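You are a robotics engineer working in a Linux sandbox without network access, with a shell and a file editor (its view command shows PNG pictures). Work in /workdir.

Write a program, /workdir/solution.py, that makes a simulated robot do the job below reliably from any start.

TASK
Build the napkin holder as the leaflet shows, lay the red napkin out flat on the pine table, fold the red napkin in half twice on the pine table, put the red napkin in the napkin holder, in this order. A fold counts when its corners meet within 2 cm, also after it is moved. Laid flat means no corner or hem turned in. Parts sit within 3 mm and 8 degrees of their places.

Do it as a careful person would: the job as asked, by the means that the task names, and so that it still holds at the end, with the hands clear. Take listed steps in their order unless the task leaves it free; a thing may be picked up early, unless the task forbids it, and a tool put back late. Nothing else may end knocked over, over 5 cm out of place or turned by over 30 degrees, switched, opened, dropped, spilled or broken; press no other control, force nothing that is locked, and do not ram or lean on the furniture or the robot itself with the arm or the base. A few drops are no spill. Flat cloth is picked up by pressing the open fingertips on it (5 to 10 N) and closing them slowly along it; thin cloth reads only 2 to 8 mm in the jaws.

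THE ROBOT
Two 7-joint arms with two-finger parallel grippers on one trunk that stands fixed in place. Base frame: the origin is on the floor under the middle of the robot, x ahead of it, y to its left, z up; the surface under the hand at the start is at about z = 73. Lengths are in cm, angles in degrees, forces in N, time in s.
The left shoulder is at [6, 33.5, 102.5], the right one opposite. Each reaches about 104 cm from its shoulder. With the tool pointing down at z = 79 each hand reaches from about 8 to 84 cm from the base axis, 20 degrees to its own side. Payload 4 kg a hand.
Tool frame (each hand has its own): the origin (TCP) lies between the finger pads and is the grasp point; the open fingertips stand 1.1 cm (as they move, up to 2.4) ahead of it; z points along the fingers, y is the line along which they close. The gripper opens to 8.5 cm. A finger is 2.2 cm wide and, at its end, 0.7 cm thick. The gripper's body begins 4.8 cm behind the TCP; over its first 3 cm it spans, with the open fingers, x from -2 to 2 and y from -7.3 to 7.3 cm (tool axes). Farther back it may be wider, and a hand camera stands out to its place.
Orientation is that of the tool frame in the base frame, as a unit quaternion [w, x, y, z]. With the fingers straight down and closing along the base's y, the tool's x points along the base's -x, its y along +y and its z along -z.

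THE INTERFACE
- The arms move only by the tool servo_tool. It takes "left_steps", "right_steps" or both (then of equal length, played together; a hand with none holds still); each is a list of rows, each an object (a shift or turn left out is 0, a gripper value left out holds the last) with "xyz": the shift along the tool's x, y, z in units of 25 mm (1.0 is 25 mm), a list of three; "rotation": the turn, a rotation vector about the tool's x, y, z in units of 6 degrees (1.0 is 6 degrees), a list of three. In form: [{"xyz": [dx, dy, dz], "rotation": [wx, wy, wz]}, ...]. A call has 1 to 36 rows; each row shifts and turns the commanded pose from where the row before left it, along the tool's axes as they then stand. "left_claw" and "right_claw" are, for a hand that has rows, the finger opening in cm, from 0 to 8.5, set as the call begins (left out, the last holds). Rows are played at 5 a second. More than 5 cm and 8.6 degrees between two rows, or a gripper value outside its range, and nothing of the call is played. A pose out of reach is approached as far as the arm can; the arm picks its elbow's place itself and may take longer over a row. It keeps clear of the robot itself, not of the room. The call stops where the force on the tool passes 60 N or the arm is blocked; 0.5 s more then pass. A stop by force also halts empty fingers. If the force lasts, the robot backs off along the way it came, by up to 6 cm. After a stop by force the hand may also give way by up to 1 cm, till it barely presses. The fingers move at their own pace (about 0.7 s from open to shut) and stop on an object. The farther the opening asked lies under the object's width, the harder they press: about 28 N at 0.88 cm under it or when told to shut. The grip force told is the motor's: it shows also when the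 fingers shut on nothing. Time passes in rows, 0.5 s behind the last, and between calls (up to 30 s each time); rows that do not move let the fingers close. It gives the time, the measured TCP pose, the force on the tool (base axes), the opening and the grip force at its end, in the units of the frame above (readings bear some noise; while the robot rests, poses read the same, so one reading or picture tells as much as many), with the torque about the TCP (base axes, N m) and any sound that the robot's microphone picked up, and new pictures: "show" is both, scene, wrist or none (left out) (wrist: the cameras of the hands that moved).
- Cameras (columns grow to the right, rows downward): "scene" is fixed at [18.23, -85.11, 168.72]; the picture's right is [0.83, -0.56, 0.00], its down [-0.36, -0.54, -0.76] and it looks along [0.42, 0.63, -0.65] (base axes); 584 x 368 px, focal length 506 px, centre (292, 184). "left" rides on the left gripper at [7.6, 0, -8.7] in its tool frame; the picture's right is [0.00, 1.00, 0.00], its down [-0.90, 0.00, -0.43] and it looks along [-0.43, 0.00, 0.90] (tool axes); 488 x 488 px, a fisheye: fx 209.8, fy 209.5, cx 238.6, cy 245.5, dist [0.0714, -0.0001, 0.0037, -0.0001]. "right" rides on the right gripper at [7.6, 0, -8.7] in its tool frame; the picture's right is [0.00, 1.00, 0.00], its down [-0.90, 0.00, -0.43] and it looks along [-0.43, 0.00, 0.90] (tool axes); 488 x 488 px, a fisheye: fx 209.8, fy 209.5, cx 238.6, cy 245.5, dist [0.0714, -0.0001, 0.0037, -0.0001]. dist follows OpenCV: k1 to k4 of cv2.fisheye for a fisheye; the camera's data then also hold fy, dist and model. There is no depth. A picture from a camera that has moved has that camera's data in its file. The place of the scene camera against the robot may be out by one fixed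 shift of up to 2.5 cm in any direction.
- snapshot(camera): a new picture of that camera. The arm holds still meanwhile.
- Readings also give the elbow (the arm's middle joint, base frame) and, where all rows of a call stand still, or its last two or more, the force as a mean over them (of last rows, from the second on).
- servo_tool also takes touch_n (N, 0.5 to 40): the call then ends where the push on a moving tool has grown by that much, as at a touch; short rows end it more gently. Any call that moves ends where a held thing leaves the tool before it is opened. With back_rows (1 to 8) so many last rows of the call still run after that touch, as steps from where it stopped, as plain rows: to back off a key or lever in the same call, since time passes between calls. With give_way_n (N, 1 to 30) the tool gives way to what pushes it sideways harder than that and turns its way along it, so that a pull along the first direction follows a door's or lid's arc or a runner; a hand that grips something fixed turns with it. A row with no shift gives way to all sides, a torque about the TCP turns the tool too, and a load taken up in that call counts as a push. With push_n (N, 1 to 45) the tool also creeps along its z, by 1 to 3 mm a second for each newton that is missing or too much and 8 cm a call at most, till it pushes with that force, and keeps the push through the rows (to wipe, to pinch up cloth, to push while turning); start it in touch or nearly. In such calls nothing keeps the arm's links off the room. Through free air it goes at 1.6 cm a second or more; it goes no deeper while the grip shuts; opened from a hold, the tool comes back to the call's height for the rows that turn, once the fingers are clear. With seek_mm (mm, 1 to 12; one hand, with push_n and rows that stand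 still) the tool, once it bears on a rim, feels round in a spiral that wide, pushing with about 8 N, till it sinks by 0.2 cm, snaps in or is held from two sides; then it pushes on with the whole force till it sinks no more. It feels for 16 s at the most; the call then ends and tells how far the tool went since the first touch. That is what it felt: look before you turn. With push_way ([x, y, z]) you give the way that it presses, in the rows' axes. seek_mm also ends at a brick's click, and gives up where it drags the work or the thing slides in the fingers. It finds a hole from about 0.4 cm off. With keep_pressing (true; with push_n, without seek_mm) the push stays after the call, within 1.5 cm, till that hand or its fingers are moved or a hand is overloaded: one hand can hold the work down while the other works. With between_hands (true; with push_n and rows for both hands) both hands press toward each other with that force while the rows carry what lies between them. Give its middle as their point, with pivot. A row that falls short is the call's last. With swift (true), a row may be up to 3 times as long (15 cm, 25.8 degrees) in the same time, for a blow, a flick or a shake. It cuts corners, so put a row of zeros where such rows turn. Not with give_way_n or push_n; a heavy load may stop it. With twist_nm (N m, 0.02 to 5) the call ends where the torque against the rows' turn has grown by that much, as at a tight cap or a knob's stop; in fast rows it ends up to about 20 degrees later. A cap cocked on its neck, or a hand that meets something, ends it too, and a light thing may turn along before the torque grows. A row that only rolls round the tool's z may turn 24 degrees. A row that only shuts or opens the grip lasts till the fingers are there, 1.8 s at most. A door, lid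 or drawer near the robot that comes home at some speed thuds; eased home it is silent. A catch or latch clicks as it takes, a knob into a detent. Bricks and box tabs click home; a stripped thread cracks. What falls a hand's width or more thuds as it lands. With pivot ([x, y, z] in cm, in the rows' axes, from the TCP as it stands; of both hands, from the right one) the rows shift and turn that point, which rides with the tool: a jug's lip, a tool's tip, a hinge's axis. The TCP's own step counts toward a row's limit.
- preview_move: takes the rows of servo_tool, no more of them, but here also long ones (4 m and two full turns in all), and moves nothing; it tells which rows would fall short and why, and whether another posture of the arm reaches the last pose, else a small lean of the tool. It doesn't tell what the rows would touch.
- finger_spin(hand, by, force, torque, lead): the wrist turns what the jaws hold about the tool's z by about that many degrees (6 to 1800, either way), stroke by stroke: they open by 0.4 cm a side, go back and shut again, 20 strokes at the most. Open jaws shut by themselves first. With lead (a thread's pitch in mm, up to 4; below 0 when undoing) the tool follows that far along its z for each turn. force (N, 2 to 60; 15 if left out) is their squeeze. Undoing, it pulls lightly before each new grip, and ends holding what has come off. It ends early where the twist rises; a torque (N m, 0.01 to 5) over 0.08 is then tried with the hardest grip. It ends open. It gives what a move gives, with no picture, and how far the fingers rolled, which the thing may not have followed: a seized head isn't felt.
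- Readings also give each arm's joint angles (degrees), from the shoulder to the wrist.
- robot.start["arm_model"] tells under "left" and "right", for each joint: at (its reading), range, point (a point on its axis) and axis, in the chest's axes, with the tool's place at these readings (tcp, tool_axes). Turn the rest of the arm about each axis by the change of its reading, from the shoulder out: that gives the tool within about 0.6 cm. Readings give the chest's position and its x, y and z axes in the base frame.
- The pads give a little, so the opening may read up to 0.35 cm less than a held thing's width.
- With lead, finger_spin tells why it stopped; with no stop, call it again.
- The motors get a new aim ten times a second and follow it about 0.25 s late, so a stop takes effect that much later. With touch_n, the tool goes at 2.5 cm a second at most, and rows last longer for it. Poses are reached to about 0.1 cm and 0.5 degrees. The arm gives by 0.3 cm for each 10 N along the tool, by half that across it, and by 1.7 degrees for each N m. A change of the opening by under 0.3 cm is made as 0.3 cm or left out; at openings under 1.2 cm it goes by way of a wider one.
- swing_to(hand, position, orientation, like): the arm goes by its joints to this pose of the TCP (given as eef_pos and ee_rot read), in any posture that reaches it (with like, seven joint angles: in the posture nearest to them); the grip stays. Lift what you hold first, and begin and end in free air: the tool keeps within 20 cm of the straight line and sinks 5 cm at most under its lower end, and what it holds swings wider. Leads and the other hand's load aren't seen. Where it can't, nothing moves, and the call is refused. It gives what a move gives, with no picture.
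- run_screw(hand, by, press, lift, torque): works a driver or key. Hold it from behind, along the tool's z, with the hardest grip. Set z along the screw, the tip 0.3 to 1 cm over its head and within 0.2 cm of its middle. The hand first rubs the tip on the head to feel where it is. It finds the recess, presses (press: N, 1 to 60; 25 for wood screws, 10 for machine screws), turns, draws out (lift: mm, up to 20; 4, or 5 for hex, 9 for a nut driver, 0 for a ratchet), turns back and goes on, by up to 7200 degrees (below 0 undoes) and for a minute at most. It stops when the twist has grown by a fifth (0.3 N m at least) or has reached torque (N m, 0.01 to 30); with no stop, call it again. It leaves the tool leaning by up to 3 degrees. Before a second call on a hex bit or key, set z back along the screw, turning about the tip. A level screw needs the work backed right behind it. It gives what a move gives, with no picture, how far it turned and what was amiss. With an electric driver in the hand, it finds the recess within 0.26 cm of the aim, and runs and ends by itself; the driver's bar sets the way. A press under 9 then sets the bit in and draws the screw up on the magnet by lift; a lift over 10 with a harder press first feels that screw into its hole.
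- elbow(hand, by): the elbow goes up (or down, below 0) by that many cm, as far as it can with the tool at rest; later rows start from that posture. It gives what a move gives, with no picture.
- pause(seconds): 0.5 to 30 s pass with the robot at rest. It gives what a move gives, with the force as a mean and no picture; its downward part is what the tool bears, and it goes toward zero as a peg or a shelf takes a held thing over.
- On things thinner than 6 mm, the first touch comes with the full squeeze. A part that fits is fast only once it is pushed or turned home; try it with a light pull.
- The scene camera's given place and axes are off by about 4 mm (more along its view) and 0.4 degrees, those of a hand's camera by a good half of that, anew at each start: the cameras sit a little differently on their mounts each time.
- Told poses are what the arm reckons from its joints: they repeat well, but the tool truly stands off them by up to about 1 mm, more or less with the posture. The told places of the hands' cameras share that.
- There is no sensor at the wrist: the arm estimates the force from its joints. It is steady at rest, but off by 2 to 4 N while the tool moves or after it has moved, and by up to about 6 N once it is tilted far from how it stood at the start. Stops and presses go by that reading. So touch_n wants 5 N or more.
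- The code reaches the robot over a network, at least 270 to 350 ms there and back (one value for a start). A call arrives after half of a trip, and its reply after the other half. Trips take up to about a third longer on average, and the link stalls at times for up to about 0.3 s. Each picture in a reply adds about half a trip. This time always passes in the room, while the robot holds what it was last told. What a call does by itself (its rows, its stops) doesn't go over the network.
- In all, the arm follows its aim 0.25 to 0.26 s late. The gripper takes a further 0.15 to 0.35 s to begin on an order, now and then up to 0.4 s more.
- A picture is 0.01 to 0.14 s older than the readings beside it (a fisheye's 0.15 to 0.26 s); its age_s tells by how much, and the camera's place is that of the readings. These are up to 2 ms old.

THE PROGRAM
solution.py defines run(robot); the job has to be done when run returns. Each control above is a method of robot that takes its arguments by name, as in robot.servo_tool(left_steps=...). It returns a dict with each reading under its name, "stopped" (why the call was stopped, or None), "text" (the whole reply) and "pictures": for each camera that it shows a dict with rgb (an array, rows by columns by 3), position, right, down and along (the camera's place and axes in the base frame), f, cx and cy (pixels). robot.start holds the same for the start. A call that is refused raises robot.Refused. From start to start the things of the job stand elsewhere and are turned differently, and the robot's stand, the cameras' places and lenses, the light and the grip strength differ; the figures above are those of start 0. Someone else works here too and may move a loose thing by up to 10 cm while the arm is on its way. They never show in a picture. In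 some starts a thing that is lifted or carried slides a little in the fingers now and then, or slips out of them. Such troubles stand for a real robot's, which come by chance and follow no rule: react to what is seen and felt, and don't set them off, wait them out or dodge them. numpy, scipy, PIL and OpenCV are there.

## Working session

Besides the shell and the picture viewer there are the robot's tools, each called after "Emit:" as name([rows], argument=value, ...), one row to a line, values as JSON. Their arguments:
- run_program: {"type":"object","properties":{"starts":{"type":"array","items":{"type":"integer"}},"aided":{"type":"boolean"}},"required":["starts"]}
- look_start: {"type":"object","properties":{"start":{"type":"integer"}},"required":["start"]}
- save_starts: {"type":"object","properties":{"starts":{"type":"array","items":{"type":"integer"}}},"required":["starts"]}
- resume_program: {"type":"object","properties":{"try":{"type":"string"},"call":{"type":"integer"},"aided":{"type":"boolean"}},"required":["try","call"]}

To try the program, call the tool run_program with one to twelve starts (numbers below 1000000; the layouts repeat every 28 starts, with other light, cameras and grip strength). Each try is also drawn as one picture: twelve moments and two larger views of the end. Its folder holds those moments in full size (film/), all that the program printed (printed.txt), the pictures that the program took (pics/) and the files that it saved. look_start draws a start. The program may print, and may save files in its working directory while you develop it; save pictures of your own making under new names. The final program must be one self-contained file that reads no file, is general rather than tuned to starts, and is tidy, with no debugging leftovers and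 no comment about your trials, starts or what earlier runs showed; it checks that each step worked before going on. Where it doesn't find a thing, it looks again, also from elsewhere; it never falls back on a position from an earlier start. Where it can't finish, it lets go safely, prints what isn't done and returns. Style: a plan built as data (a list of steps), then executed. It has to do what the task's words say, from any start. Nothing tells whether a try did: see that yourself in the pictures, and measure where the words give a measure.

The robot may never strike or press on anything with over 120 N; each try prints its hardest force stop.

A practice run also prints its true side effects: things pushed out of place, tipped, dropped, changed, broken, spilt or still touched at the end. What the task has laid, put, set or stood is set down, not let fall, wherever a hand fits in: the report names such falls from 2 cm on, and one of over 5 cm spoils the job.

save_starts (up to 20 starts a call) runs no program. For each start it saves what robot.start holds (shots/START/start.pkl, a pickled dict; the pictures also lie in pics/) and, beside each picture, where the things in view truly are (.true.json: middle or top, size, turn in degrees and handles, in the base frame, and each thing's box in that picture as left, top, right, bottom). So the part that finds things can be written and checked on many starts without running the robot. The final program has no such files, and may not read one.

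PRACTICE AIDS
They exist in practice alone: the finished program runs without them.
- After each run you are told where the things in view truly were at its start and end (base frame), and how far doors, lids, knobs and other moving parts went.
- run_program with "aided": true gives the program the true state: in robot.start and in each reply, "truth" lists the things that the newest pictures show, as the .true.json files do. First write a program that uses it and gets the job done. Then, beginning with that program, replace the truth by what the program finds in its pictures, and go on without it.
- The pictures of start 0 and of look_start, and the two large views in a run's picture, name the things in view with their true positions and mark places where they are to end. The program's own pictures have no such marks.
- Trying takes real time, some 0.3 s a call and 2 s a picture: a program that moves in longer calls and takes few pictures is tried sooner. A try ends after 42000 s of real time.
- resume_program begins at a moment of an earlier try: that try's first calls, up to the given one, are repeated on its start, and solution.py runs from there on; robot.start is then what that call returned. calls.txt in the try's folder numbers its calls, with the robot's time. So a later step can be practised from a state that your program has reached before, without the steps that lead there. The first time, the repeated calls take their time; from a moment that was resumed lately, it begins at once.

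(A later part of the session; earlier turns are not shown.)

View /workdir/v/b.png

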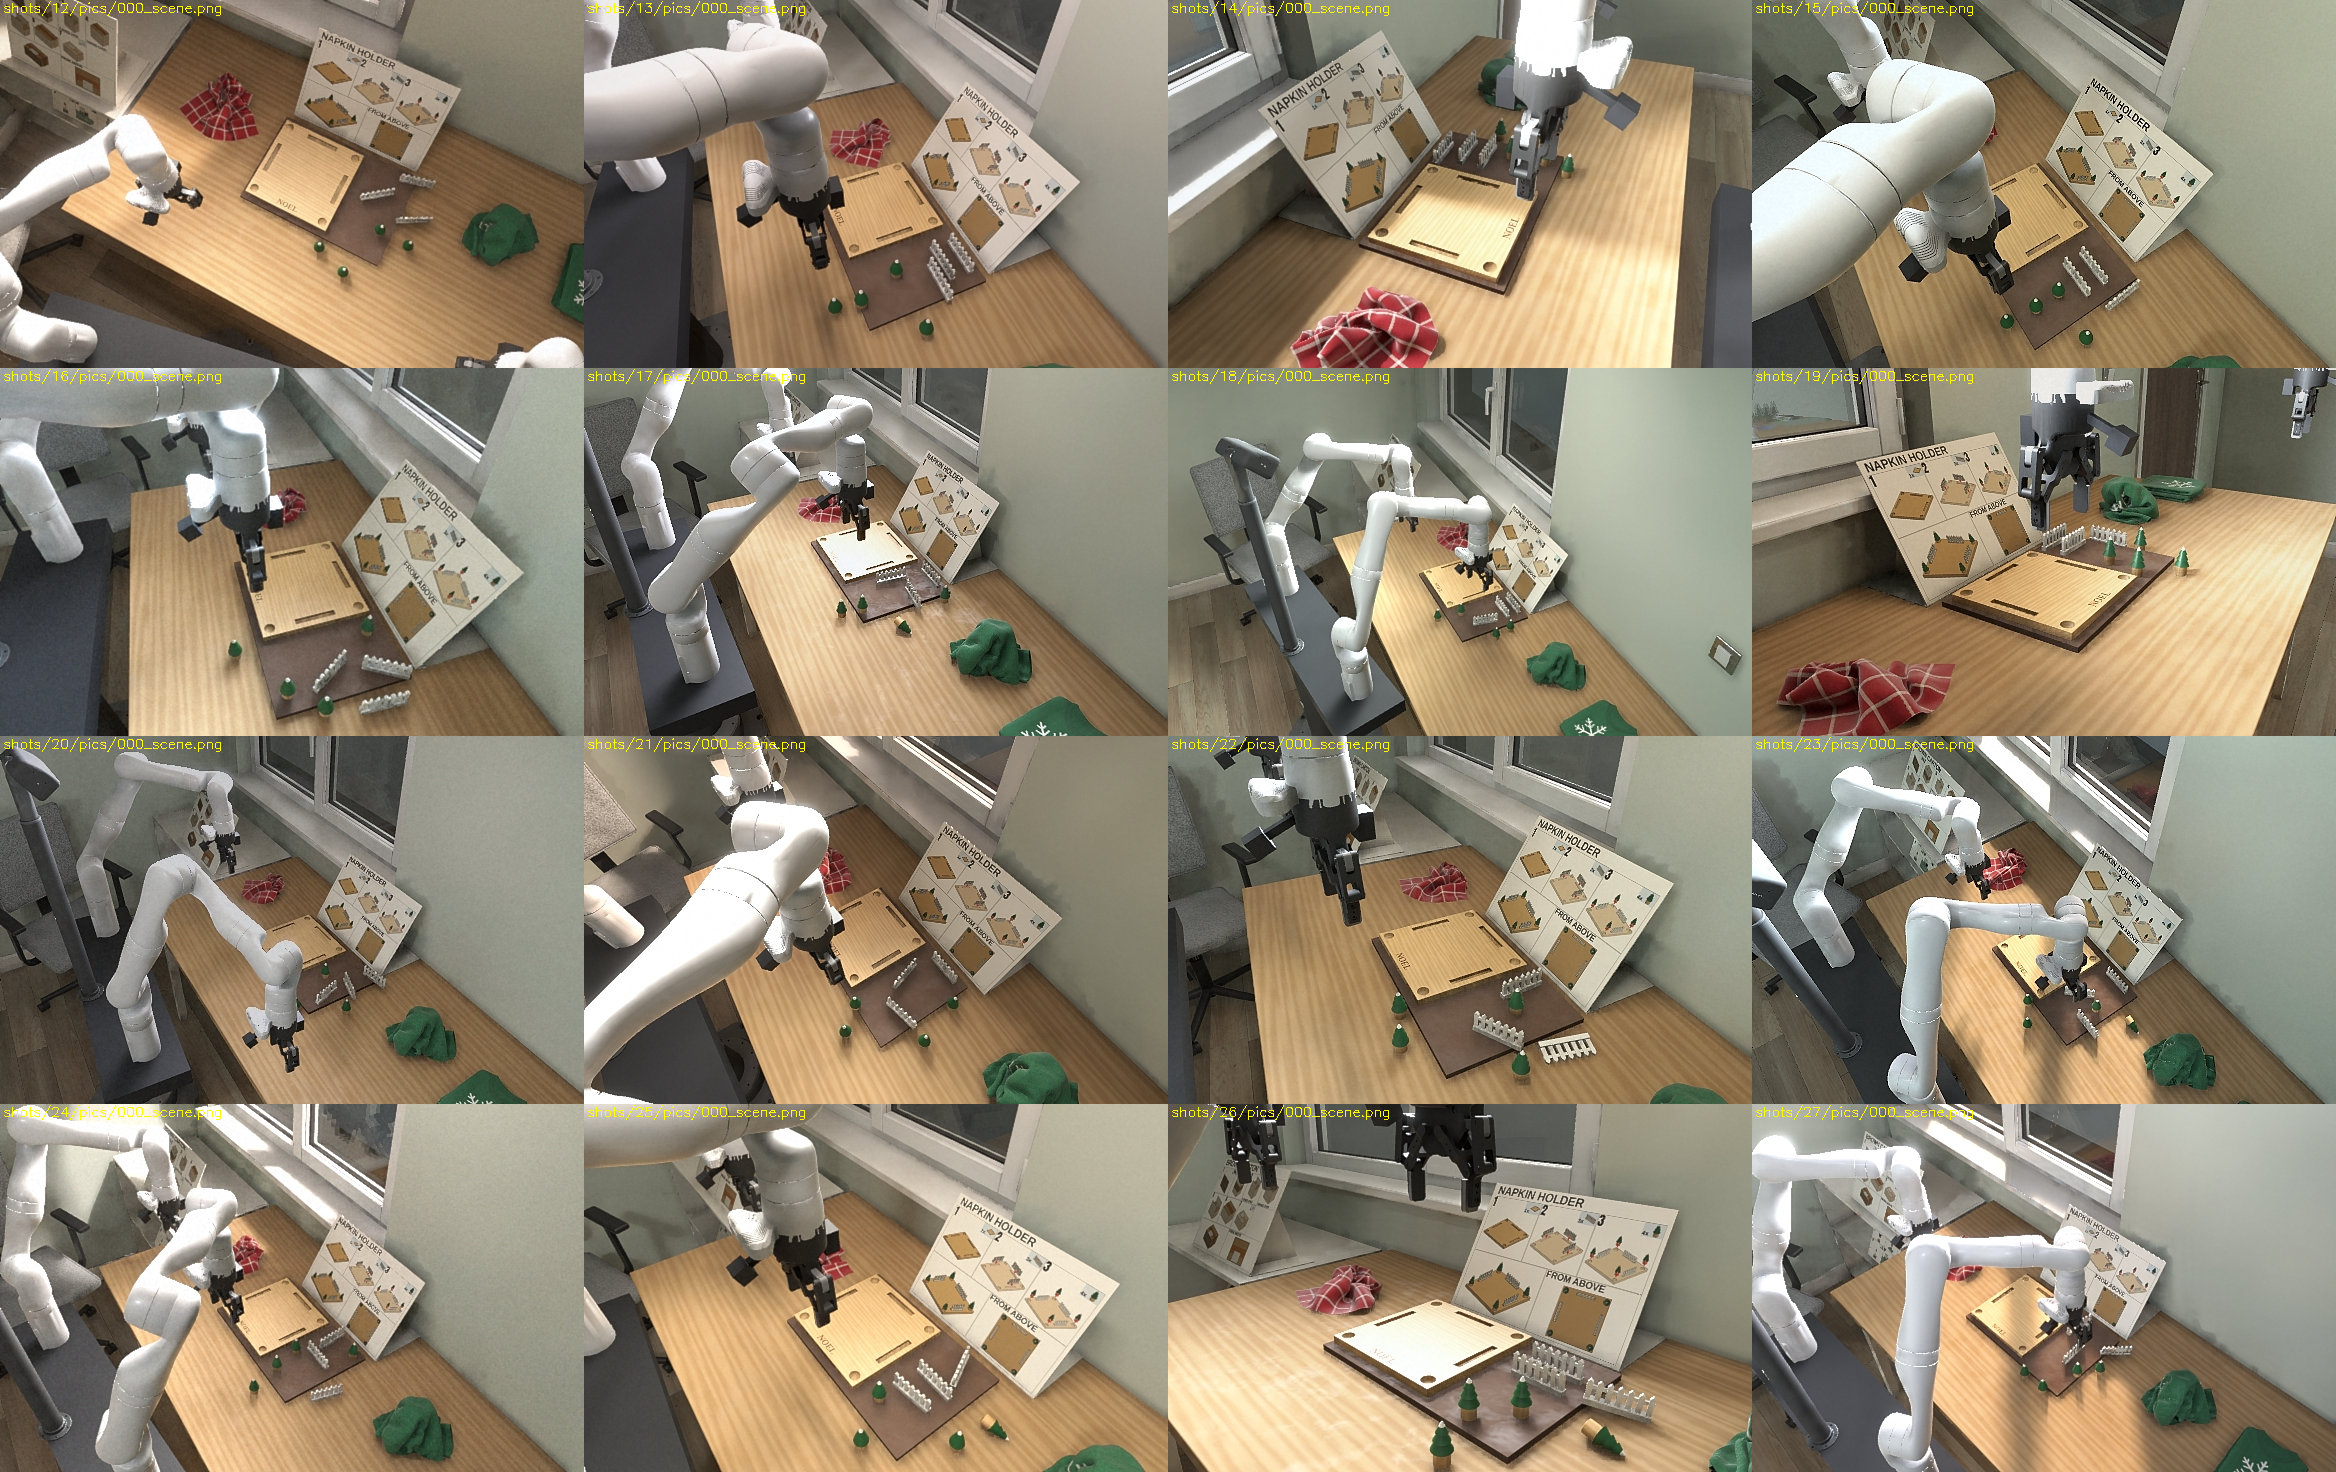

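```bash
cd /workdir; cat > tab.py <<'E'
import json,pickle,numpy as np
for s in range(28):
    d=pickle.load(open(f'shots/{s}/start.pkl','rb'))
    T={}
    for c in ['scene','left','right']:
        for t in json.load(open(f'shots/{s}/pics/000_{c}.true.json'))['things']:
            t.pop('box',None)
            T[json.dumps(t)]=t
    print('==',s,'L',d['left_eef_pos'],'R',d['right_eef_pos'],'chest',d['chest position'],'cam',np.round(d['pictures']['scene']['position']), d['pictures']['left']['f'],d['pictures']['right']['f'],d['pictures']['left']['rgb'].shape)
    for t in sorted(T.values(),key=lambda t:t['name']):
        n=t['name']
        if 'napkin'==n[-6:] and n[:3]=='red': print('  ',n,t['centre'],t['own_corners'],t['lies_open'],t['top_z'])
        elif n.startswith('long') or n.startswith('turned'): print('  ',n[-5:],t['centre'],t['yaw'],t['tilt'],t['foot_top_z'], end=';')
        else: print('  ',n,t.get('centre',t.get('top')),t.get('size'),t.get('yaw'), end=';')
    print()
E
python3 tab.py
```

```text
== 0 L [42.93, 16.27, 108.17] R [45.83, -29.21, 103.97] chest [0.01, 0.01, 102.48] cam [ 18. -85. 169.] 209.8 209.8 (488, 488, 3)
   brown project board [70.0, -13.8, 73.6] [45.0, 30.0, 1.2] -99.0;   fence [77.6, -35.0, 76.3] 72.0 0 [74.2, 78.4];   fence [74.9, -29.2, 76.3] -99.0 0 [74.2, 78.4];   fence [69.8, -28.4, 76.3] -99.0 0 [74.2, 78.4];   napkin holder [71.3, -5.6, 75.0] [26.4, 26.4, 1.6] -99.0;   napkin holder [71.3, -5.6, 75.8] [20.0, 20.0] -99.0;   pine table [64.9, -26.4, 73.0] [160.0, 78.0] -100.0;   red napkin [89.1, 25.2, 74.4] [[91.4, 28.7, 73.1], [98.2, 23.6, 74.1], [93.4, 14.5, 73.3], [77.2, 32.9, 73.2]] 0.34 77.6
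    tree [62.5, -31.9, 77.4] 30.0 0 [74.2, 80.6];    tree [66.7, -40.5, 76.2] 153.0 0 [73.0, 79.4];    tree [52.2, -18.6, 76.2] 127.0 0 [73.0, 79.4];    tree [56.4, -25.2, 77.4] 179.0 0 [74.2, 80.6];
== 1 L [50.04, 21.18, 98.99] R [49.41, -22.66, 103.42] chest [-0.0, -0.02, 102.47] cam [ 38. -71. 139.] 209.8 209.8 (488, 488, 3)
   brown project board [66.7, -13.2, 73.6] [45.0, 30.0, 1.2] -97.0;   fence [77.2, -29.2, 76.3] -97.0 0 [74.2, 78.4];   fence [69.1, -28.1, 76.3] 11.0 0 [74.2, 78.4];   fence [62.1, -33.0, 76.3] 179.0 0 [74.2, 78.4];   napkin holder [67.8, -4.9, 75.0] [26.4, 26.4, 1.6] -97.0;   napkin holder [67.8, -4.9, 75.8] [20.0, 20.0] -97.0;   pine table [61.9, -25.7, 73.0] [160.0, 78.0] -97.0;   red napkin [79.5, 31.6, 74.8] [[83.2, 34.3, 73.1], [85.4, 26.6, 73.3], [78.5, 23.2, 73.1], [72.9, 42.2, 73.2]] 0.28 78.6
    tree [57.8, -27.0, 77.4] 123.0 0 [74.2, 80.6];    tree [58.1, -39.7, 76.2] 85.0 0 [73.0, 79.4];    tree [45.6, -19.1, 76.2] 147.0 0 [73.0, 79.4];    tree [50.3, -27.2, 77.4] 69.0 0 [74.2, 80.6];
== 2 L [43.75, 14.13, 105.03] R [48.67, -24.21, 106.26] chest [0.03, -0.01, 102.49] cam [ 47.  52. 152.] 209.8 209.8 (488, 488, 3)
   brown project board [65.9, -11.4, 73.6] [45.0, 30.0, 1.2] -95.0;   fence [68.8, -38.4, 75.1] 155.0 0 [73.0, 77.2];   fence [72.0, -26.5, 76.3] -95.0 0 [74.2, 78.4];   fence [62.9, -23.1, 76.3] -149.0 0 [74.2, 78.4];   napkin holder [66.6, -3.2, 75.0] [26.4, 26.4, 1.6] -95.0;   napkin holder [66.6, -3.2, 75.8] [20.0, 20.0] -95.0;   pine table [62.4, -24.5, 73.0] [160.0, 78.0] -95.0;   red napkin [85.5, 27.2, 74.5] [[88.8, 30.2, 73.1], [92.7, 23.7, 73.5], [87.0, 14.4, 73.2], [76.0, 36.8, 73.1]] 0.35 78.3
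    tree [76.7, -29.4, 77.4] 173.0 0 [74.2, 80.6];    tree [58.9, -40.7, 74.3] -136.0 104 [71.7, 76.9];    tree [54.4, -19.4, 77.4] -122.0 0 [74.2, 80.6];    tree [54.9, -27.3, 77.4] 177.0 0 [74.2, 80.6];
== 3 L [52.55, 13.69, 101.85] R [47.65, -26.21, 103.56] chest [0.01, 0.01, 102.46] cam [ 49.  63. 138.] 209.8 209.8 (488, 488, 3)
   brown project board [68.3, -12.9, 73.6] [45.0, 30.0, 1.2] -98.0;   fence [78.8, -29.0, 76.3] -98.0 0 [74.2, 78.4];   fence [63.1, -23.9, 76.3] 77.0 0 [74.2, 78.4];   fence [70.6, -28.5, 76.3] -131.0 0 [74.2, 78.4];   napkin holder [69.4, -4.7, 75.0] [26.4, 26.4, 1.6] -98.0;   napkin holder [69.4, -4.7, 75.8] [20.0, 20.0] -98.0;   pine table [63.5, -25.4, 73.0] [160.0, 78.0] -98.0;   red napkin [79.8, 27.4, 74.6] [[85.2, 32.0, 73.1], [86.3, 22.6, 73.2], [80.0, 18.2, 73.1], [71.8, 37.9, 73.1]] 0.33 78.1
    tree [68.4, -38.9, 76.2] 139.0 0 [73.0, 79.4];    tree [61.0, -41.4, 74.3] -166.0 104 [71.4, 77.2];    tree [46.5, -25.2, 76.2] 42.0 0 [73.0, 79.4];    tree [51.6, -11.6, 76.2] 23.0 0 [73.0, 79.4];
== 4 L [49.18, 23.21, 102.0] R [38.39, -67.43, 98.59] chest [-0.0, -0.0, 102.48] cam [ 20. -91. 194.] 209.8 209.8 (488, 488, 3)
   folded green t-shirt [70.0, -89.2, 76.1] [18.9, 22.9, 2.1] -91.0;   green t-shirt [73.1, -60.6, 76.3] None None;   fence [77.8, -27.8, 76.3] -80.0 0 [74.2, 78.4];   fence [71.8, -25.2, 76.3] -92.0 0 [74.2, 78.4];   fence [67.7, -22.2, 76.3] -93.0 0 [74.2, 78.4];   napkin holder [65.2, -2.2, 75.0] [26.4, 26.4, 1.6] -92.0;   napkin holder [65.2, -2.2, 75.8] [20.0, 20.0] -92.0;   pine table [61.4, -23.4, 73.0] [160.0, 78.0] -92.0;   red napkin [71.5, 34.7, 74.6] [[75.7, 36.5, 73.1], [77.1, 28.7, 76.3], [69.4, 20.7, 73.4], [62.2, 46.0, 73.1]] 0.38 78.6
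    tree [68.7, -34.4, 76.2] 47.0 0 [73.0, 79.4];    tree [57.8, -21.2, 77.4] -11.0 0 [74.2, 80.6];    tree [50.5, -22.7, 77.4] 43.0 0 [74.2, 80.6];    tree [52.9, -28.6, 77.4] -92.0 0 [74.2, 80.6];
== 5 L [52.66, 13.44, 99.8] R [45.81, -29.34, 107.15] chest [-0.01, 0.01, 102.46] cam [  14. -108.  149.] 209.8 209.8 (488, 488, 3)
   brown project board [62.8, -15.7, 73.6] [45.0, 30.0, 1.2] -91.0;   fence [70.8, -43.3, 73.6] -159.0 97 [72.6, 74.5];   fence [57.2, -39.8, 76.0] 121.0 12 [73.0, 79.0];   fence [64.6, -30.3, 76.3] -91.0 0 [74.2, 78.4];   napkin holder [62.9, -7.4, 75.0] [26.4, 26.4, 1.6] -91.0;   napkin holder [62.9, -7.4, 75.8] [20.0, 20.0] -91.0;   pine table [59.4, -28.7, 73.0] [160.0, 78.0] -91.0;   red napkin [70.7, 29.2, 74.7] [[73.6, 33.2, 73.0], [77.6, 27.4, 75.1], [71.3, 16.2, 73.1], [62.1, 37.6, 73.8]] 0.32 79.0
    tree [74.4, -28.5, 77.4] 94.0 0 [74.2, 80.6];    tree [56.7, -26.8, 77.4] -174.0 0 [74.2, 80.6];    tree [45.0, -20.8, 76.2] -70.0 0 [73.0, 79.4];    tree [40.8, -32.4, 74.3] 117.0 104 [71.4, 77.2];
== 6 L [43.51, 15.12, 107.95] R [52.72, -40.43, 99.84] chest [0.0, -0.02, 102.49] cam [ -6. -79. 170.] 209.8 209.8 (488, 488, 3)
   brown project board [68.0, -17.2, 73.6] [45.0, 30.0, 1.2] -92.0;   green t-shirt [76.1, -67.4, 76.3] None None;   fence [79.2, -29.3, 76.3] -56.0 0 [74.2, 78.4];   fence [65.0, -44.3, 75.7] -97.0 7 [73.0, 78.4];   fence [69.6, -31.8, 76.3] -92.0 0 [74.2, 78.4];   napkin holder [68.2, -8.9, 75.0] [26.4, 26.4, 1.6] -92.0;   napkin holder [68.2, -8.9, 75.8] [20.0, 20.0] -92.0;   pine table [64.5, -30.1, 73.0] [160.0, 78.0] -92.0;   red napkin [81.7, 31.3, 74.7] [[85.7, 34.0, 73.3], [87.1, 25.3, 73.1], [81.1, 24.4, 73.1], [73.5, 44.4, 73.2]] 0.33 78.4
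    tree [60.5, -30.4, 77.4] -48.0 0 [74.2, 80.6];    tree [75.8, -37.3, 77.4] -90.0 0 [74.2, 80.6];    tree [46.4, -35.3, 76.2] -122.0 0 [73.0, 79.4];    tree [47.7, -27.6, 76.2] -96.0 0 [73.0, 79.4];
== 7 L [53.8, 7.78, 102.78] R [44.29, -31.48, 107.55] chest [0.0, -0.01, 102.47] cam [ 31. -63. 156.] 209.8 209.8 (488, 488, 3)
   brown project board [64.5, -22.7, 73.6] [45.0, 30.0, 1.2] -97.0;   fence [58.1, -49.6, 73.6] 20.0 97 [72.6, 74.5];   fence [67.6, -40.7, 76.3] 112.0 0 [74.2, 78.4];   fence [74.4, -41.9, 76.3] 63.0 0 [74.2, 78.4];   napkin holder [65.4, -14.5, 75.0] [26.4, 26.4, 1.6] -97.0;   napkin holder [65.4, -14.5, 75.8] [20.0, 20.0] -97.0;   pine table [60.5, -33.8, 73.0] [160.0, 78.0] -96.0;   red napkin [76.7, 23.4, 74.6] [[79.9, 24.8, 73.1], [81.3, 17.2, 73.1], [73.6, 13.2, 73.1], [72.3, 35.4, 73.1]] 0.31 78.1
    tree [61.0, -34.4, 77.4] -56.0 0 [74.2, 80.6];    tree [59.7, -40.2, 77.4] -69.0 0 [74.2, 80.6];    tree [54.5, -34.1, 77.4] -164.0 0 [74.2, 80.6];    tree [47.8, -22.8, 76.2] -117.0 0 [73.0, 79.4];
== 8 L [44.22, 12.61, 107.81] R [47.1, -27.17, 107.92] chest [0.01, 0.02, 102.48] cam [ 40. -58. 159.] 209.8 209.8 (488, 488, 3)
   brown project board [66.3, -15.1, 73.6] [45.0, 30.0, 1.2] -89.0;   fence [76.5, -41.9, 73.6] 163.0 97 [72.6, 74.5];   fence [63.2, -43.1, 75.1] -17.0 0 [73.0, 77.2];   fence [66.4, -27.4, 76.3] -113.0 0 [74.2, 78.4];   napkin holder [66.1, -6.8, 75.0] [26.4, 26.4, 1.6] -89.0;   napkin holder [66.1, -6.8, 75.8] [20.0, 20.0] -89.0;   pine table [63.5, -28.2, 73.0] [160.0, 78.0] -89.0;   red napkin [71.9, 26.6, 74.7] [[75.7, 28.3, 73.0], [77.5, 20.5, 73.1], [70.6, 19.1, 73.0], [63.1, 38.8, 73.1]] 0.35 78.8
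    tree [74.7, -31.6, 77.4] 13.0 0 [74.2, 80.6];    tree [60.3, -33.5, 77.4] 37.0 0 [74.2, 80.6];    tree [45.5, -32.0, 76.2] 172.0 0 [73.0, 79.4];    tree [54.9, -24.3, 77.4] -127.0 0 [74.2, 80.6];
== 9 L [44.09, 13.11, 106.11] R [48.95, -23.62, 101.89] chest [-0.01, 0.01, 102.47] cam [ 19. -71. 136.] 209.8 209.8 (488, 488, 3)
   brown project board [63.0, -10.9, 73.6] [45.0, 30.0, 1.2] -87.0;   fence [76.3, -24.7, 76.3] -87.0 0 [74.2, 78.4];   fence [71.1, -24.9, 76.3] -87.0 0 [74.2, 78.4];   fence [62.0, -31.5, 76.3] -165.0 0 [74.2, 78.4];   napkin holder [62.5, -2.6, 75.0] [26.4, 26.4, 1.6] -87.0;   napkin holder [62.5, -2.6, 75.8] [20.0, 20.0] -87.0;   pine table [61.0, -23.5, 73.0] [160.0, 78.0] -89.0;   red napkin [74.1, 35.9, 74.7] [[76.6, 38.3, 73.1], [82.1, 32.9, 73.6], [71.5, 30.0, 73.1], [66.7, 46.8, 73.1]] 0.3 79.2
    tree [77.2, -40.9, 74.3] -1.0 104 [71.4, 77.2];    tree [59.3, -22.6, 77.4] 110.0 0 [74.2, 80.6];    tree [42.6, -24.1, 76.2] -164.0 0 [73.0, 79.4];    tree [46.6, -14.9, 76.2] -57.0 0 [73.0, 79.4];
== 10 L [44.26, 12.43, 108.28] R [49.57, -22.41, 105.65] chest [0.01, -0.01, 102.46] cam [ 18. -69. 181.] 209.8 209.8 (488, 488, 3)
   brown project board [69.2, -14.8, 73.6] [45.0, 30.0, 1.2] -97.0;   fence [79.7, -30.8, 76.3] -97.0 0 [74.2, 78.4];   fence [74.6, -30.1, 76.3] -97.0 0 [74.2, 78.4];   fence [62.2, -34.8, 76.3] 70.0 0 [74.2, 78.4];   napkin holder [70.2, -6.6, 75.0] [26.4, 26.4, 1.6] -97.0;   napkin holder [70.2, -6.6, 75.8] [20.0, 20.0] -97.0;   pine table [64.5, -27.3, 73.0] [160.0, 78.0] -97.0;   red napkin [78.8, 30.2, 74.7] [[81.5, 31.1, 73.1], [85.4, 23.4, 73.1], [77.6, 22.0, 73.1], [74.0, 44.0, 73.2]] 0.32 79.2
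    tree [70.4, -31.0, 77.4] 180.0 0 [74.2, 80.6];    tree [66.4, -41.1, 76.2] -111.0 0 [73.0, 79.4];    tree [51.1, -16.2, 76.2] -163.0 0 [73.0, 79.4];    tree [46.0, -30.4, 74.3] -47.0 104 [71.7, 76.9];
== 11 L [45.1, 8.93, 106.76] R [49.82, -21.78, 103.88] chest [0.01, 0.01, 102.48] cam [ 40. -71. 143.] 209.8 209.8 (488, 488, 3)
   brown project board [63.8, -15.5, 73.6] [45.0, 30.0, 1.2] -92.0;   fence [75.7, -30.5, 76.3] -92.0 0 [74.2, 78.4];   fence [69.5, -26.0, 76.3] -38.0 0 [74.2, 78.4];   fence [58.3, -32.1, 76.3] -6.0 0 [74.2, 78.4];   napkin holder [64.1, -7.2, 75.0] [26.4, 26.4, 1.6] -92.0;   napkin holder [64.1, -7.2, 75.8] [20.0, 20.0] -92.0;   pine table [60.2, -28.4, 73.0] [160.0, 78.0] -92.0;   red napkin [71.7, 30.3, 74.4] [[75.8, 33.6, 73.1], [79.2, 29.4, 75.8], [71.7, 15.4, 73.1], [62.1, 39.1, 73.1]] 0.37 77.7
    tree [67.2, -32.7, 77.4] -9.0 0 [74.2, 80.6];    tree [67.8, -41.5, 76.2] 38.0 0 [73.0, 79.4];    tree [44.4, -22.7, 76.2] -171.0 0 [73.0, 79.4];    tree [42.2, -29.1, 76.2] 77.0 0 [73.0, 79.4];
== 12 L [44.0, 13.41, 104.48] R [26.3, -61.02, 108.95] chest [0.0, -0.02, 102.47] cam [ 17. -24. 217.] 209.8 209.8 (488, 488, 3)
   fence [77.0, -44.2, 76.3] 93.0 0 [74.2, 78.4];   fence [69.5, -33.8, 76.3] 117.0 0 [74.2, 78.4];   fence [65.2, -45.9, 75.8] -71.0 9 [73.0, 78.5];   napkin holder [69.9, -11.6, 75.0] [26.4, 26.4, 1.6] -101.0;   napkin holder [69.9, -11.6, 75.8] [20.0, 20.0] -101.0;   pine table [62.8, -31.9, 73.0] [160.0, 78.0] -101.0;   red napkin [86.1, 19.6, 74.5] [[90.6, 21.0, 73.1], [91.4, 12.1, 74.5], [79.2, 6.1, 73.4], [80.7, 33.7, 73.1]] 0.39 78.2
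    tree [57.2, -45.8, 76.2] -74.0 0 [73.0, 79.4];    tree [59.0, -37.0, 77.4] 108.0 0 [74.2, 80.6];    tree [49.5, -21.6, 76.2] -150.0 0 [73.0, 79.4];    tree [44.6, -29.9, 76.2] 140.0 0 [73.0, 79.4];
== 13 L [48.6, 24.32, 102.79] R [48.36, -24.74, 102.38] chest [0.01, -0.0, 102.48] cam [ 49. -59. 150.] 209.8 209.8 (488, 488, 3)
   brown project board [68.7, -7.2, 73.6] [45.0, 30.0, 1.2] -86.0;   fence [82.3, -20.7, 76.3] -86.0 0 [74.2, 78.4];   fence [77.1, -21.1, 76.3] -86.0 0 [74.2, 78.4];   fence [74.5, -25.5, 76.3] 94.0 0 [74.2, 78.4];   napkin holder [68.1, 1.0, 75.0] [26.4, 26.4, 1.6] -86.0;   napkin holder [68.1, 1.0, 75.8] [20.0, 20.0] -86.0;   pine table [66.6, -20.4, 73.0] [160.0, 78.0] -86.0;   red napkin [73.9, 31.5, 74.4] [[77.2, 34.8, 73.1], [81.8, 27.8, 73.8], [73.1, 17.2, 73.2], [64.8, 41.3, 73.1]] 0.36 78.3
    tree [65.5, -20.2, 77.4] -90.0 0 [74.2, 80.6];    tree [67.0, -34.7, 76.2] 32.0 0 [73.0, 79.4];    tree [49.7, -24.0, 76.2] 84.0 0 [73.0, 79.4];    tree [55.5, -24.8, 77.4] -120.0 0 [74.2, 80.6];
== 14 L [45.18, 8.11, 105.04] R [55.77, -44.29, 99.12] chest [0.01, 0.0, 102.48] cam [ 35.  54. 138.] 209.8 209.8 (488, 488, 3)
   brown project board [65.4, -18.6, 73.6] [45.0, 30.0, 1.2] -88.0;   green t-shirt [76.8, -68.1, 76.3] None None;   fence [78.3, -29.6, 76.3] 93.0 0 [74.2, 78.4];   fence [73.2, -32.8, 76.3] -88.0 0 [74.2, 78.4];   fence [68.0, -33.0, 76.3] -88.0 0 [74.2, 78.4];   napkin holder [65.2, -10.3, 75.0] [26.4, 26.4, 1.6] -88.0;   napkin holder [65.2, -10.3, 75.8] [20.0, 20.0] -88.0;   pine table [62.8, -31.7, 73.0] [160.0, 78.0] -88.0;   red napkin [67.3, 22.0, 74.9] [[70.7, 26.0, 73.1], [73.5, 18.5, 73.3], [69.5, 11.4, 73.1], [58.7, 30.3, 73.3]] 0.31 79.0
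    tree [62.8, -35.7, 77.4] 69.0 0 [74.2, 80.6];    tree [68.9, -44.1, 76.2] 151.0 0 [73.0, 79.4];    tree [54.6, -36.4, 77.4] 168.0 0 [74.2, 80.6];    tree [48.9, -35.5, 76.2] 84.0 0 [73.0, 79.4];
== 15 L [52.49, 14.06, 103.02] R [48.43, -24.64, 107.09] chest [0.0, -0.02, 102.46] cam [ 40. -49. 158.] 209.8 209.8 (488, 488, 3)
   brown project board [68.6, -12.8, 73.6] [45.0, 30.0, 1.2] -96.0;   fence [74.9, -37.5, 75.1] 177.0 0 [73.0, 77.2];   fence [74.2, -28.0, 76.3] -96.0 0 [74.2, 78.4];   fence [69.1, -27.4, 76.3] -96.0 0 [74.2, 78.4];   napkin holder [69.5, -4.5, 75.0] [26.4, 26.4, 1.6] -96.0;   napkin holder [69.5, -4.5, 75.8] [20.0, 20.0] -96.0;   pine table [64.1, -25.3, 73.0] [160.0, 78.0] -96.0;   red napkin [77.9, 33.4, 74.7] [[81.5, 34.7, 73.1], [83.5, 26.4, 73.1], [75.2, 25.6, 73.1], [74.9, 46.6, 73.1]] 0.31 78.1
    tree [63.4, -27.3, 77.4] -3.0 0 [74.2, 80.6];    tree [61.3, -38.9, 76.2] -24.0 0 [73.0, 79.4];    tree [49.9, -25.1, 76.2] -20.0 0 [73.0, 79.4];    tree [57.0, -26.8, 77.4] 33.0 0 [74.2, 80.6];
== 16 L [49.74, 22.01, 98.33] R [51.79, -16.55, 103.94] chest [0.01, 0.01, 102.48] cam [ 47. -61. 147.] 209.8 209.8 (488, 488, 3)
   brown project board [66.8, -7.0, 73.6] [45.0, 30.0, 1.2] -89.0;   fence [77.0, -26.6, 76.3] -31.0 0 [74.2, 78.4];   fence [73.6, -33.0, 75.1] 177.0 0 [73.0, 77.2];   fence [65.3, -24.2, 76.3] -149.0 0 [74.2, 78.4];   napkin holder [66.6, 1.3, 75.0] [26.4, 26.4, 1.6] -89.0;   napkin holder [66.6, 1.3, 75.8] [20.0, 20.0] -89.0;   pine table [63.8, -20.0, 73.0] [160.0, 78.0] -89.0;   red napkin [70.4, 36.3, 74.7] [[74.1, 39.3, 73.1], [79.2, 33.1, 73.1], [69.5, 28.7, 73.1], [64.9, 47.7, 73.1]] 0.32 79.0
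    tree [77.3, -16.3, 77.4] -168.0 0 [74.2, 80.6];    tree [61.9, -30.7, 76.2] -18.0 0 [73.0, 79.4];    tree [46.9, -13.2, 76.2] 78.0 0 [73.0, 79.4];    tree [55.5, -25.6, 77.4] -89.0 0 [74.2, 80.6];
== 17 L [50.72, 19.54, 98.28] R [51.41, -32.4, 104.28] chest [-0.0, -0.01, 102.48] cam [   5. -134.  176.] 209.8 209.8 (488, 488, 3)
   brown project board [67.3, -14.4, 73.6] [45.0, 30.0, 1.2] -92.0;   fence [79.4, -29.3, 76.3] -92.0 0 [74.2, 78.4];   fence [67.7, -24.1, 76.3] 172.0 0 [74.2, 78.4];   fence [69.4, -34.9, 76.3] -98.0 0 [74.2, 78.4];   napkin holder [67.5, -6.1, 75.0] [26.4, 26.4, 1.6] -92.0;   napkin holder [67.5, -6.1, 75.8] [20.0, 20.0] -92.0;   pine table [63.8, -27.3, 73.0] [160.0, 78.0] -92.0;   red napkin [69.3, 27.7, 74.6] [[74.2, 29.0, 73.1], [73.0, 20.4, 73.1], [67.6, 16.4, 73.1], [62.0, 41.0, 73.1]] 0.35 78.5
    tree [60.9, -44.2, 74.3] -175.0 104 [71.4, 77.3];    tree [78.1, -39.2, 76.2] 6.0 0 [73.0, 79.4];    tree [53.3, -32.8, 77.4] 175.0 0 [74.2, 80.6];    tree [47.5, -30.4, 76.2] -69.0 0 [73.0, 79.4];
== 18 L [53.77, 8.08, 102.15] R [55.77, -36.5, 100.73] chest [0.0, -0.01, 102.49] cam [ -32. -144.  221.] 209.8 209.8 (488, 488, 3)
   brown project board [67.7, -17.7, 73.6] [45.0, 30.0, 1.2] -101.0;   green t-shirt [67.5, -68.5, 76.3] None None;   fence [77.1, -34.3, 76.3] -101.0 0 [74.2, 78.4];   fence [72.0, -33.3, 76.3] -101.0 0 [74.2, 78.4];   fence [62.0, -34.6, 76.3] -24.0 0 [74.2, 78.4];   napkin holder [69.3, -9.5, 75.0] [26.4, 26.4, 1.6] -101.0;   napkin holder [69.3, -9.5, 75.8] [20.0, 20.0] -101.0;   napkin holder leaflet [93.6, -22.8, 86.3] [42.0, 19.3, 26.5] -101.0;   pine table [62.1, -29.8, 73.0] [160.0, 78.0] -101.0;   red napkin [91.2, 19.5, 74.6] [[95.7, 21.1, 73.1], [96.5, 12.6, 73.2], [85.6, 10.5, 73.1], [88.3, 32.8, 73.1]]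 0.36 78.1
    tree [60.6, -43.0, 76.2] -138.0 0 [73.0, 79.4];    tree [67.8, -43.2, 76.2] -144.0 0 [73.0, 79.4];    tree [57.0, -25.0, 77.4] -107.0 0 [74.2, 80.6];    tree [48.0, -20.9, 76.2] 81.0 0 [73.0, 79.4];
== 19 L [50.63, 19.78, 99.25] R [39.33, -66.6, 99.91] chest [0.0, -0.0, 102.5] cam [ 15.  72. 119.] 209.8 209.8 (488, 488, 3)
   brown project board [68.9, -9.8, 73.6] [45.0, 30.0, 1.2] -87.0;   fence [82.2, -23.5, 76.3] -87.0 0 [74.2, 78.4];   fence [77.0, -23.8, 76.3] -87.0 0 [74.2, 78.4];   fence [73.2, -33.8, 75.1] 0.0 0 [73.0, 77.2];   napkin holder [68.5, -1.5, 75.0] [26.4, 26.4, 1.6] -87.0;   napkin holder [68.5, -1.5, 75.8] [20.0, 20.0] -87.0;   pine table [66.5, -22.9, 73.0] [160.0, 78.0] -87.0;   red napkin [72.5, 39.8, 74.7] [[76.0, 42.2, 73.0], [76.9, 34.1, 73.8], [66.6, 25.5, 73.1], [68.0, 51.7, 73.1]] 0.33 78.7
    tree [65.5, -21.0, 77.4] -87.0 0 [74.2, 80.6];    tree [64.3, -33.9, 76.2] 134.0 0 [73.0, 79.4];    tree [51.3, -27.3, 76.2] -95.0 0 [73.0, 79.4];    tree [57.6, -18.8, 77.4] -12.0 0 [74.2, 80.6];
== 20 L [52.56, 13.75, 102.83] R [35.77, -70.09, 98.35] chest [0.02, 0.01, 102.47] cam [   5. -143.  201.] 209.8 209.8 (488, 488, 3)
   fence [86.6, -38.8, 76.3] 105.0 0 [74.2, 78.4];   fence [67.6, -37.8, 76.3] -160.0 0 [74.2, 78.4];   fence [76.3, -38.6, 76.3] 77.0 0 [74.2, 78.4];   napkin holder [70.7, -9.8, 75.0] [26.4, 26.4, 1.6] -85.0;   napkin holder [70.7, -9.8, 75.8] [20.0, 20.0] -85.0;   pine table [69.5, -31.3, 73.0] [160.0, 78.0] -85.0;   red napkin [76.3, 32.7, 74.6] [[79.4, 35.7, 73.1], [82.3, 28.3, 73.9], [74.1, 24.1, 73.1], [70.4, 44.3, 73.1]] 0.32 78.7
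    tree [71.8, -29.2, 77.4] 150.0 0 [74.2, 80.6];    tree [70.3, -46.4, 76.2] 39.0 0 [73.0, 79.4];    tree [58.2, -28.2, 77.4] -66.0 0 [74.2, 80.6];    tree [55.6, -37.8, 76.2] 157.0 0 [73.0, 79.4];
== 21 L [53.82, 7.02, 107.65] R [46.46, -28.25, 104.7] chest [-0.02, 0.0, 102.49] cam [ 37. -59. 159.] 209.8 209.8 (488, 488, 3)
   brown project board [66.8, -20.7, 73.6] [45.0, 30.0, 1.2] -93.0;   fence [78.5, -35.9, 76.3] -93.0 0 [74.2, 78.4];   fence [60.0, -38.8, 76.3] 99.0 0 [74.2, 78.4];   fence [68.1, -30.6, 76.3] 14.0 0 [74.2, 78.4];   napkin holder [67.3, -12.4, 75.0] [26.4, 26.4, 1.6] -93.0;   napkin holder [67.3, -12.4, 75.8] [20.0, 20.0] -93.0;   pine table [63.0, -33.5, 73.0] [160.0, 78.0] -93.0;   red napkin [72.4, 22.1, 74.4] [[74.2, 25.8, 73.1], [81.4, 22.2, 73.1], [74.0, 11.1, 73.1], [60.3, 29.7, 73.1]] 0.39 78.3
    tree [60.4, -47.9, 76.2] 126.0 0 [73.0, 79.4];    tree [73.2, -45.1, 76.2] -41.0 0 [73.0, 79.4];    tree [51.5, -29.5, 77.4] 177.0 0 [74.2, 80.6];    tree [45.4, -33.8, 76.2] -62.0 0 [73.0, 79.4];
== 22 L [45.2, 8.31, 108.61] R [44.42, -31.46, 106.72] chest [0.0, -0.0, 102.48] cam [ 33. -80. 134.] 209.8 209.8 (488, 488, 3)
   brown project board [71.4, -19.8, 73.6] [45.0, 30.0, 1.2] -94.0;   fence [66.9, -38.8, 76.3] 118.0 0 [74.2, 78.4];   fence [78.9, -30.6, 76.3] -1.0 0 [74.2, 78.4];   fence [76.9, -46.9, 73.6] 162.0 97 [72.6, 74.5];   napkin holder [72.1, -11.5, 75.0] [26.4, 26.4, 1.6] -94.0;   napkin holder [72.1, -11.5, 75.8] [20.0, 20.0] -94.0;   pine table [67.3, -32.5, 73.0] [160.0, 78.0] -94.0;   red napkin [88.5, 22.4, 74.4] [[91.2, 25.4, 73.0], [95.7, 18.2, 73.4], [91.0, 9.9, 73.3], [78.3, 32.1, 73.2]] 0.34 77.7
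    tree [73.8, -35.1, 77.4] -111.0 0 [74.2, 80.6];    tree [66.1, -46.8, 76.2] 56.0 0 [73.0, 79.4];    tree [54.0, -23.2, 76.2] 72.0 0 [73.0, 79.4];    tree [50.8, -31.0, 76.2] -42.0 0 [73.0, 79.4];
== 23 L [52.76, 12.62, 98.39] R [51.86, -36.34, 103.95] chest [0.0, 0.01, 102.49] cam [  6. -89. 225.] 209.8 209.8 (488, 488, 3)
   brown project board [65.7, -18.3, 73.6] [45.0, 30.0, 1.2] -91.0;   fence [78.0, -32.9, 76.3] -91.0 0 [74.2, 78.4];   fence [59.6, -39.5, 76.3] 88.0 0 [74.2, 78.4];   fence [64.8, -29.0, 76.3] -45.0 0 [74.2, 78.4];   napkin holder [65.8, -10.0, 75.0] [26.4, 26.4, 1.6] -91.0;   napkin holder [65.8, -10.0, 75.8] [20.0, 20.0] -91.0;   pine table [62.6, -28.8, 73.0] [160.0, 78.0] -91.0;   red napkin [77.7, 34.3, 74.4] [[80.5, 36.0, 73.1], [84.8, 29.6, 73.1], [78.6, 23.9, 73.1], [69.4, 45.2, 73.1]] 0.34 78.1
    tree [71.7, -48.1, 74.3] 176.0 104 [71.7, 76.9];    tree [65.8, -36.5, 77.4] 177.0 0 [74.2, 80.6];    tree [49.2, -21.0, 76.2] -165.0 0 [73.0, 79.4];    tree [44.3, -27.8, 76.2] -78.0 0 [73.0, 79.4];
== 24 L [49.32, 22.68, 102.35] R [40.7, -21.42, 108.97] chest [-0.0, 0.01, 102.48] cam [  -2. -102.  199.] 209.8 209.8 (488, 488, 3)
   fence [61.2, -39.2, 75.1] 159.0 0 [73.0, 77.2];   fence [76.2, -24.9, 76.3] -1.0 0 [74.2, 78.4];   fence [67.9, -27.4, 76.3] -96.0 0 [74.2, 78.4];   napkin holder [68.2, -4.5, 75.0] [26.4, 26.4, 1.6] -96.0;   napkin holder [68.2, -4.5, 75.8] [20.0, 20.0] -96.0;   pine table [62.9, -25.4, 73.0] [160.0, 78.0] -96.0;   red napkin [78.1, 29.7, 74.6] [[81.8, 33.1, 73.1], [86.1, 25.6, 75.0], [77.6, 20.3, 73.0], [69.1, 39.2, 73.1]] 0.32 78.3
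    tree [64.2, -21.0, 77.4] 129.0 0 [74.2, 80.6];    tree [77.3, -33.5, 77.4] 65.0 0 [74.2, 80.6];    tree [45.5, -24.4, 76.2] 62.0 0 [73.0, 79.4];    tree [55.4, -22.5, 77.4] 26.0 0 [74.2, 80.6];
== 25 L [48.85, 23.89, 100.92] R [43.13, -15.97, 107.95] chest [0.01, 0.02, 102.49] cam [ 28. -58. 150.] 209.8 209.8 (488, 488, 3)
   brown project board [63.7, -8.8, 73.6] [45.0, 30.0, 1.2] -87.0;   fence [73.6, -23.9, 76.3] 28.0 0 [74.2, 78.4];   fence [60.3, -22.9, 76.3] 100.0 0 [74.2, 78.4];   fence [66.5, -23.2, 76.3] -87.0 0 [74.2, 78.4];   napkin holder [63.3, -0.6, 75.0] [26.4, 26.4, 1.6] -87.0;   napkin holder [63.3, -0.6, 75.8] [20.0, 20.0] -87.0;   pine table [61.2, -22.0, 73.0] [160.0, 78.0] -87.0;   red napkin [67.9, 32.5, 74.5] [[70.3, 36.4, 73.1], [75.3, 29.3, 73.4], [72.6, 20.1, 73.1], [56.8, 39.3, 73.1]] 0.34 77.8
    tree [70.1, -38.4, 74.3] -170.0 104 [71.6, 77.0];    tree [61.2, -36.3, 76.2] 165.0 0 [73.0, 79.4];    tree [54.5, -19.2, 77.4] -30.0 0 [74.2, 80.6];    tree [45.9, -25.3, 76.2] 12.0 0 [73.0, 79.4];
== 26 L [43.45, 14.96, 104.92] R [49.1, -23.36, 106.47] chest [-0.0, 0.01, 102.48] cam [  7. -68. 117.] 209.8 209.8 (488, 488, 3)
   brown project board [65.0, -12.1, 73.6] [45.0, 30.0, 1.2] -90.0;   fence [70.1, -39.1, 75.7] -67.0 8 [73.0, 78.4];   fence [72.2, -26.6, 76.3] -90.0 0 [74.2, 78.4];   fence [67.0, -26.6, 76.3] -90.0 0 [74.2, 78.4];   napkin holder [65.0, -3.8, 75.0] [26.4, 26.4, 1.6] -90.0;   napkin holder [65.0, -3.8, 75.8] [20.0, 20.0] -90.0;   pine table [61.8, -25.0, 73.0] [160.0, 78.0] -90.0;   red napkin [69.8, 32.1, 74.9] [[73.8, 34.3, 73.1], [74.3, 23.9, 76.5], [67.7, 21.4, 73.1], [61.7, 42.5, 73.2]] 0.35 79.1
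    tree [61.9, -41.6, 74.3] 1.0 104 [71.7, 76.9];    tree [58.5, -29.8, 77.4] 117.0 0 [74.2, 80.6];    tree [52.7, -24.8, 77.4] -2.0 0 [74.2, 80.6];    tree [44.1, -28.3, 76.2] 159.0 0 [73.0, 79.4];
== 27 L [45.26, 8.23, 106.38] R [53.91, -40.73, 102.26] chest [0.01, 0.01, 102.47] cam [-10. -94. 209.] 209.8 209.8 (488, 488, 3)
   brown project board [66.7, -18.2, 73.6] [45.0, 30.0, 1.2] -92.0;   green t-shirt [74.7, -68.4, 76.3] None None;   fence [75.7, -27.8, 76.3] -12.0 0 [74.2, 78.4];   fence [65.8, -33.9, 76.3] -178.0 0 [74.2, 78.4];   fence [76.1, -43.5, 75.8] -39.0 13 [73.0, 78.6];   napkin holder [67.0, -9.9, 75.0] [26.4, 26.4, 1.6] -92.0;   napkin holder [67.0, -9.9, 75.8] [20.0, 20.0] -92.0;   pine table [63.2, -31.1, 73.0] [160.0, 78.0] -92.0;   red napkin [72.0, 29.5, 74.4] [[76.4, 33.6, 73.1], [79.7, 25.1, 73.4], [70.3, 23.3, 73.1], [62.7, 39.7, 73.2]] 0.36 77.5
    tree [61.0, -39.6, 77.4] -33.0 0 [74.2, 80.6];    tree [67.1, -44.0, 76.2] 18.0 0 [73.0, 79.4];    tree [49.7, -27.4, 76.2] 81.0 0 [73.0, 79.4];    tree [49.7, -35.4, 76.2] 8.0 0 [73.0, 79.4];
```

Emit:
look_start(start=26)

```text
clock: 0.0
left_eef_pos: [43.45, 14.96, 104.92]
left_ee_rot: [0.0, 0.001, 1.0, 0.001]
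left_contact_force: [0.0, 0.0, 0.0]
left_ft_torque: [0.0, 0.0, 0.0]
left_width: 8.51
left_grip_force: 0.0
left_joint angles: [1.2, 18.3, -33.6, 87.2, 10.3, 77.6, 144.4]
left_elbow: [18.9, 33.4, 142.5]
right_eef_pos: [49.1, -23.36, 106.47]
right_ee_rot: [0.001, 0.001, 1.0, 0.0]
right_contact_force: [0.0, 0.0, 0.0]
right_ft_torque: [0.0, 0.0, 0.0]
right_width: 8.51
right_grip_force: 0.0
right_joint angles: [-25.1, 29.9, -63.0, 79.7, 26.5, 86.1, 143.5]
right_elbow: [24.2, -42.5, 139.21]
chest position: [-0.0, 0.01, 102.48]
chest axes: [[1.0, -0.0001, 0.0], [0.0001, 1.0, 0.0], [0.0, 0.0, 1.0]]
pictures: runs/003_start26/pics/000_scene.png, runs/003_start26/pics/000_right.png, runs/003_start26/pics/000_left.png
```

```bash
cd /workdir; python3 -c "
import cv2
i=cv2.imread('shots/26/pics/000_scene.png')
cv2.imwrite('v/a.png',cv2.resize(i[60:368,130:560],None,fx=4,fy=4,interpolation=cv2.INTER_CUBIC))
i=cv2.imread('shots/19/pics/000_scene.png')
cv2.imwrite('v/b.png',cv2.resize(i[50:368,0:460],None,fx=4,fy=4,interpolation=cv2.INTER_CUBIC))
"
```

```text
(no output)
```

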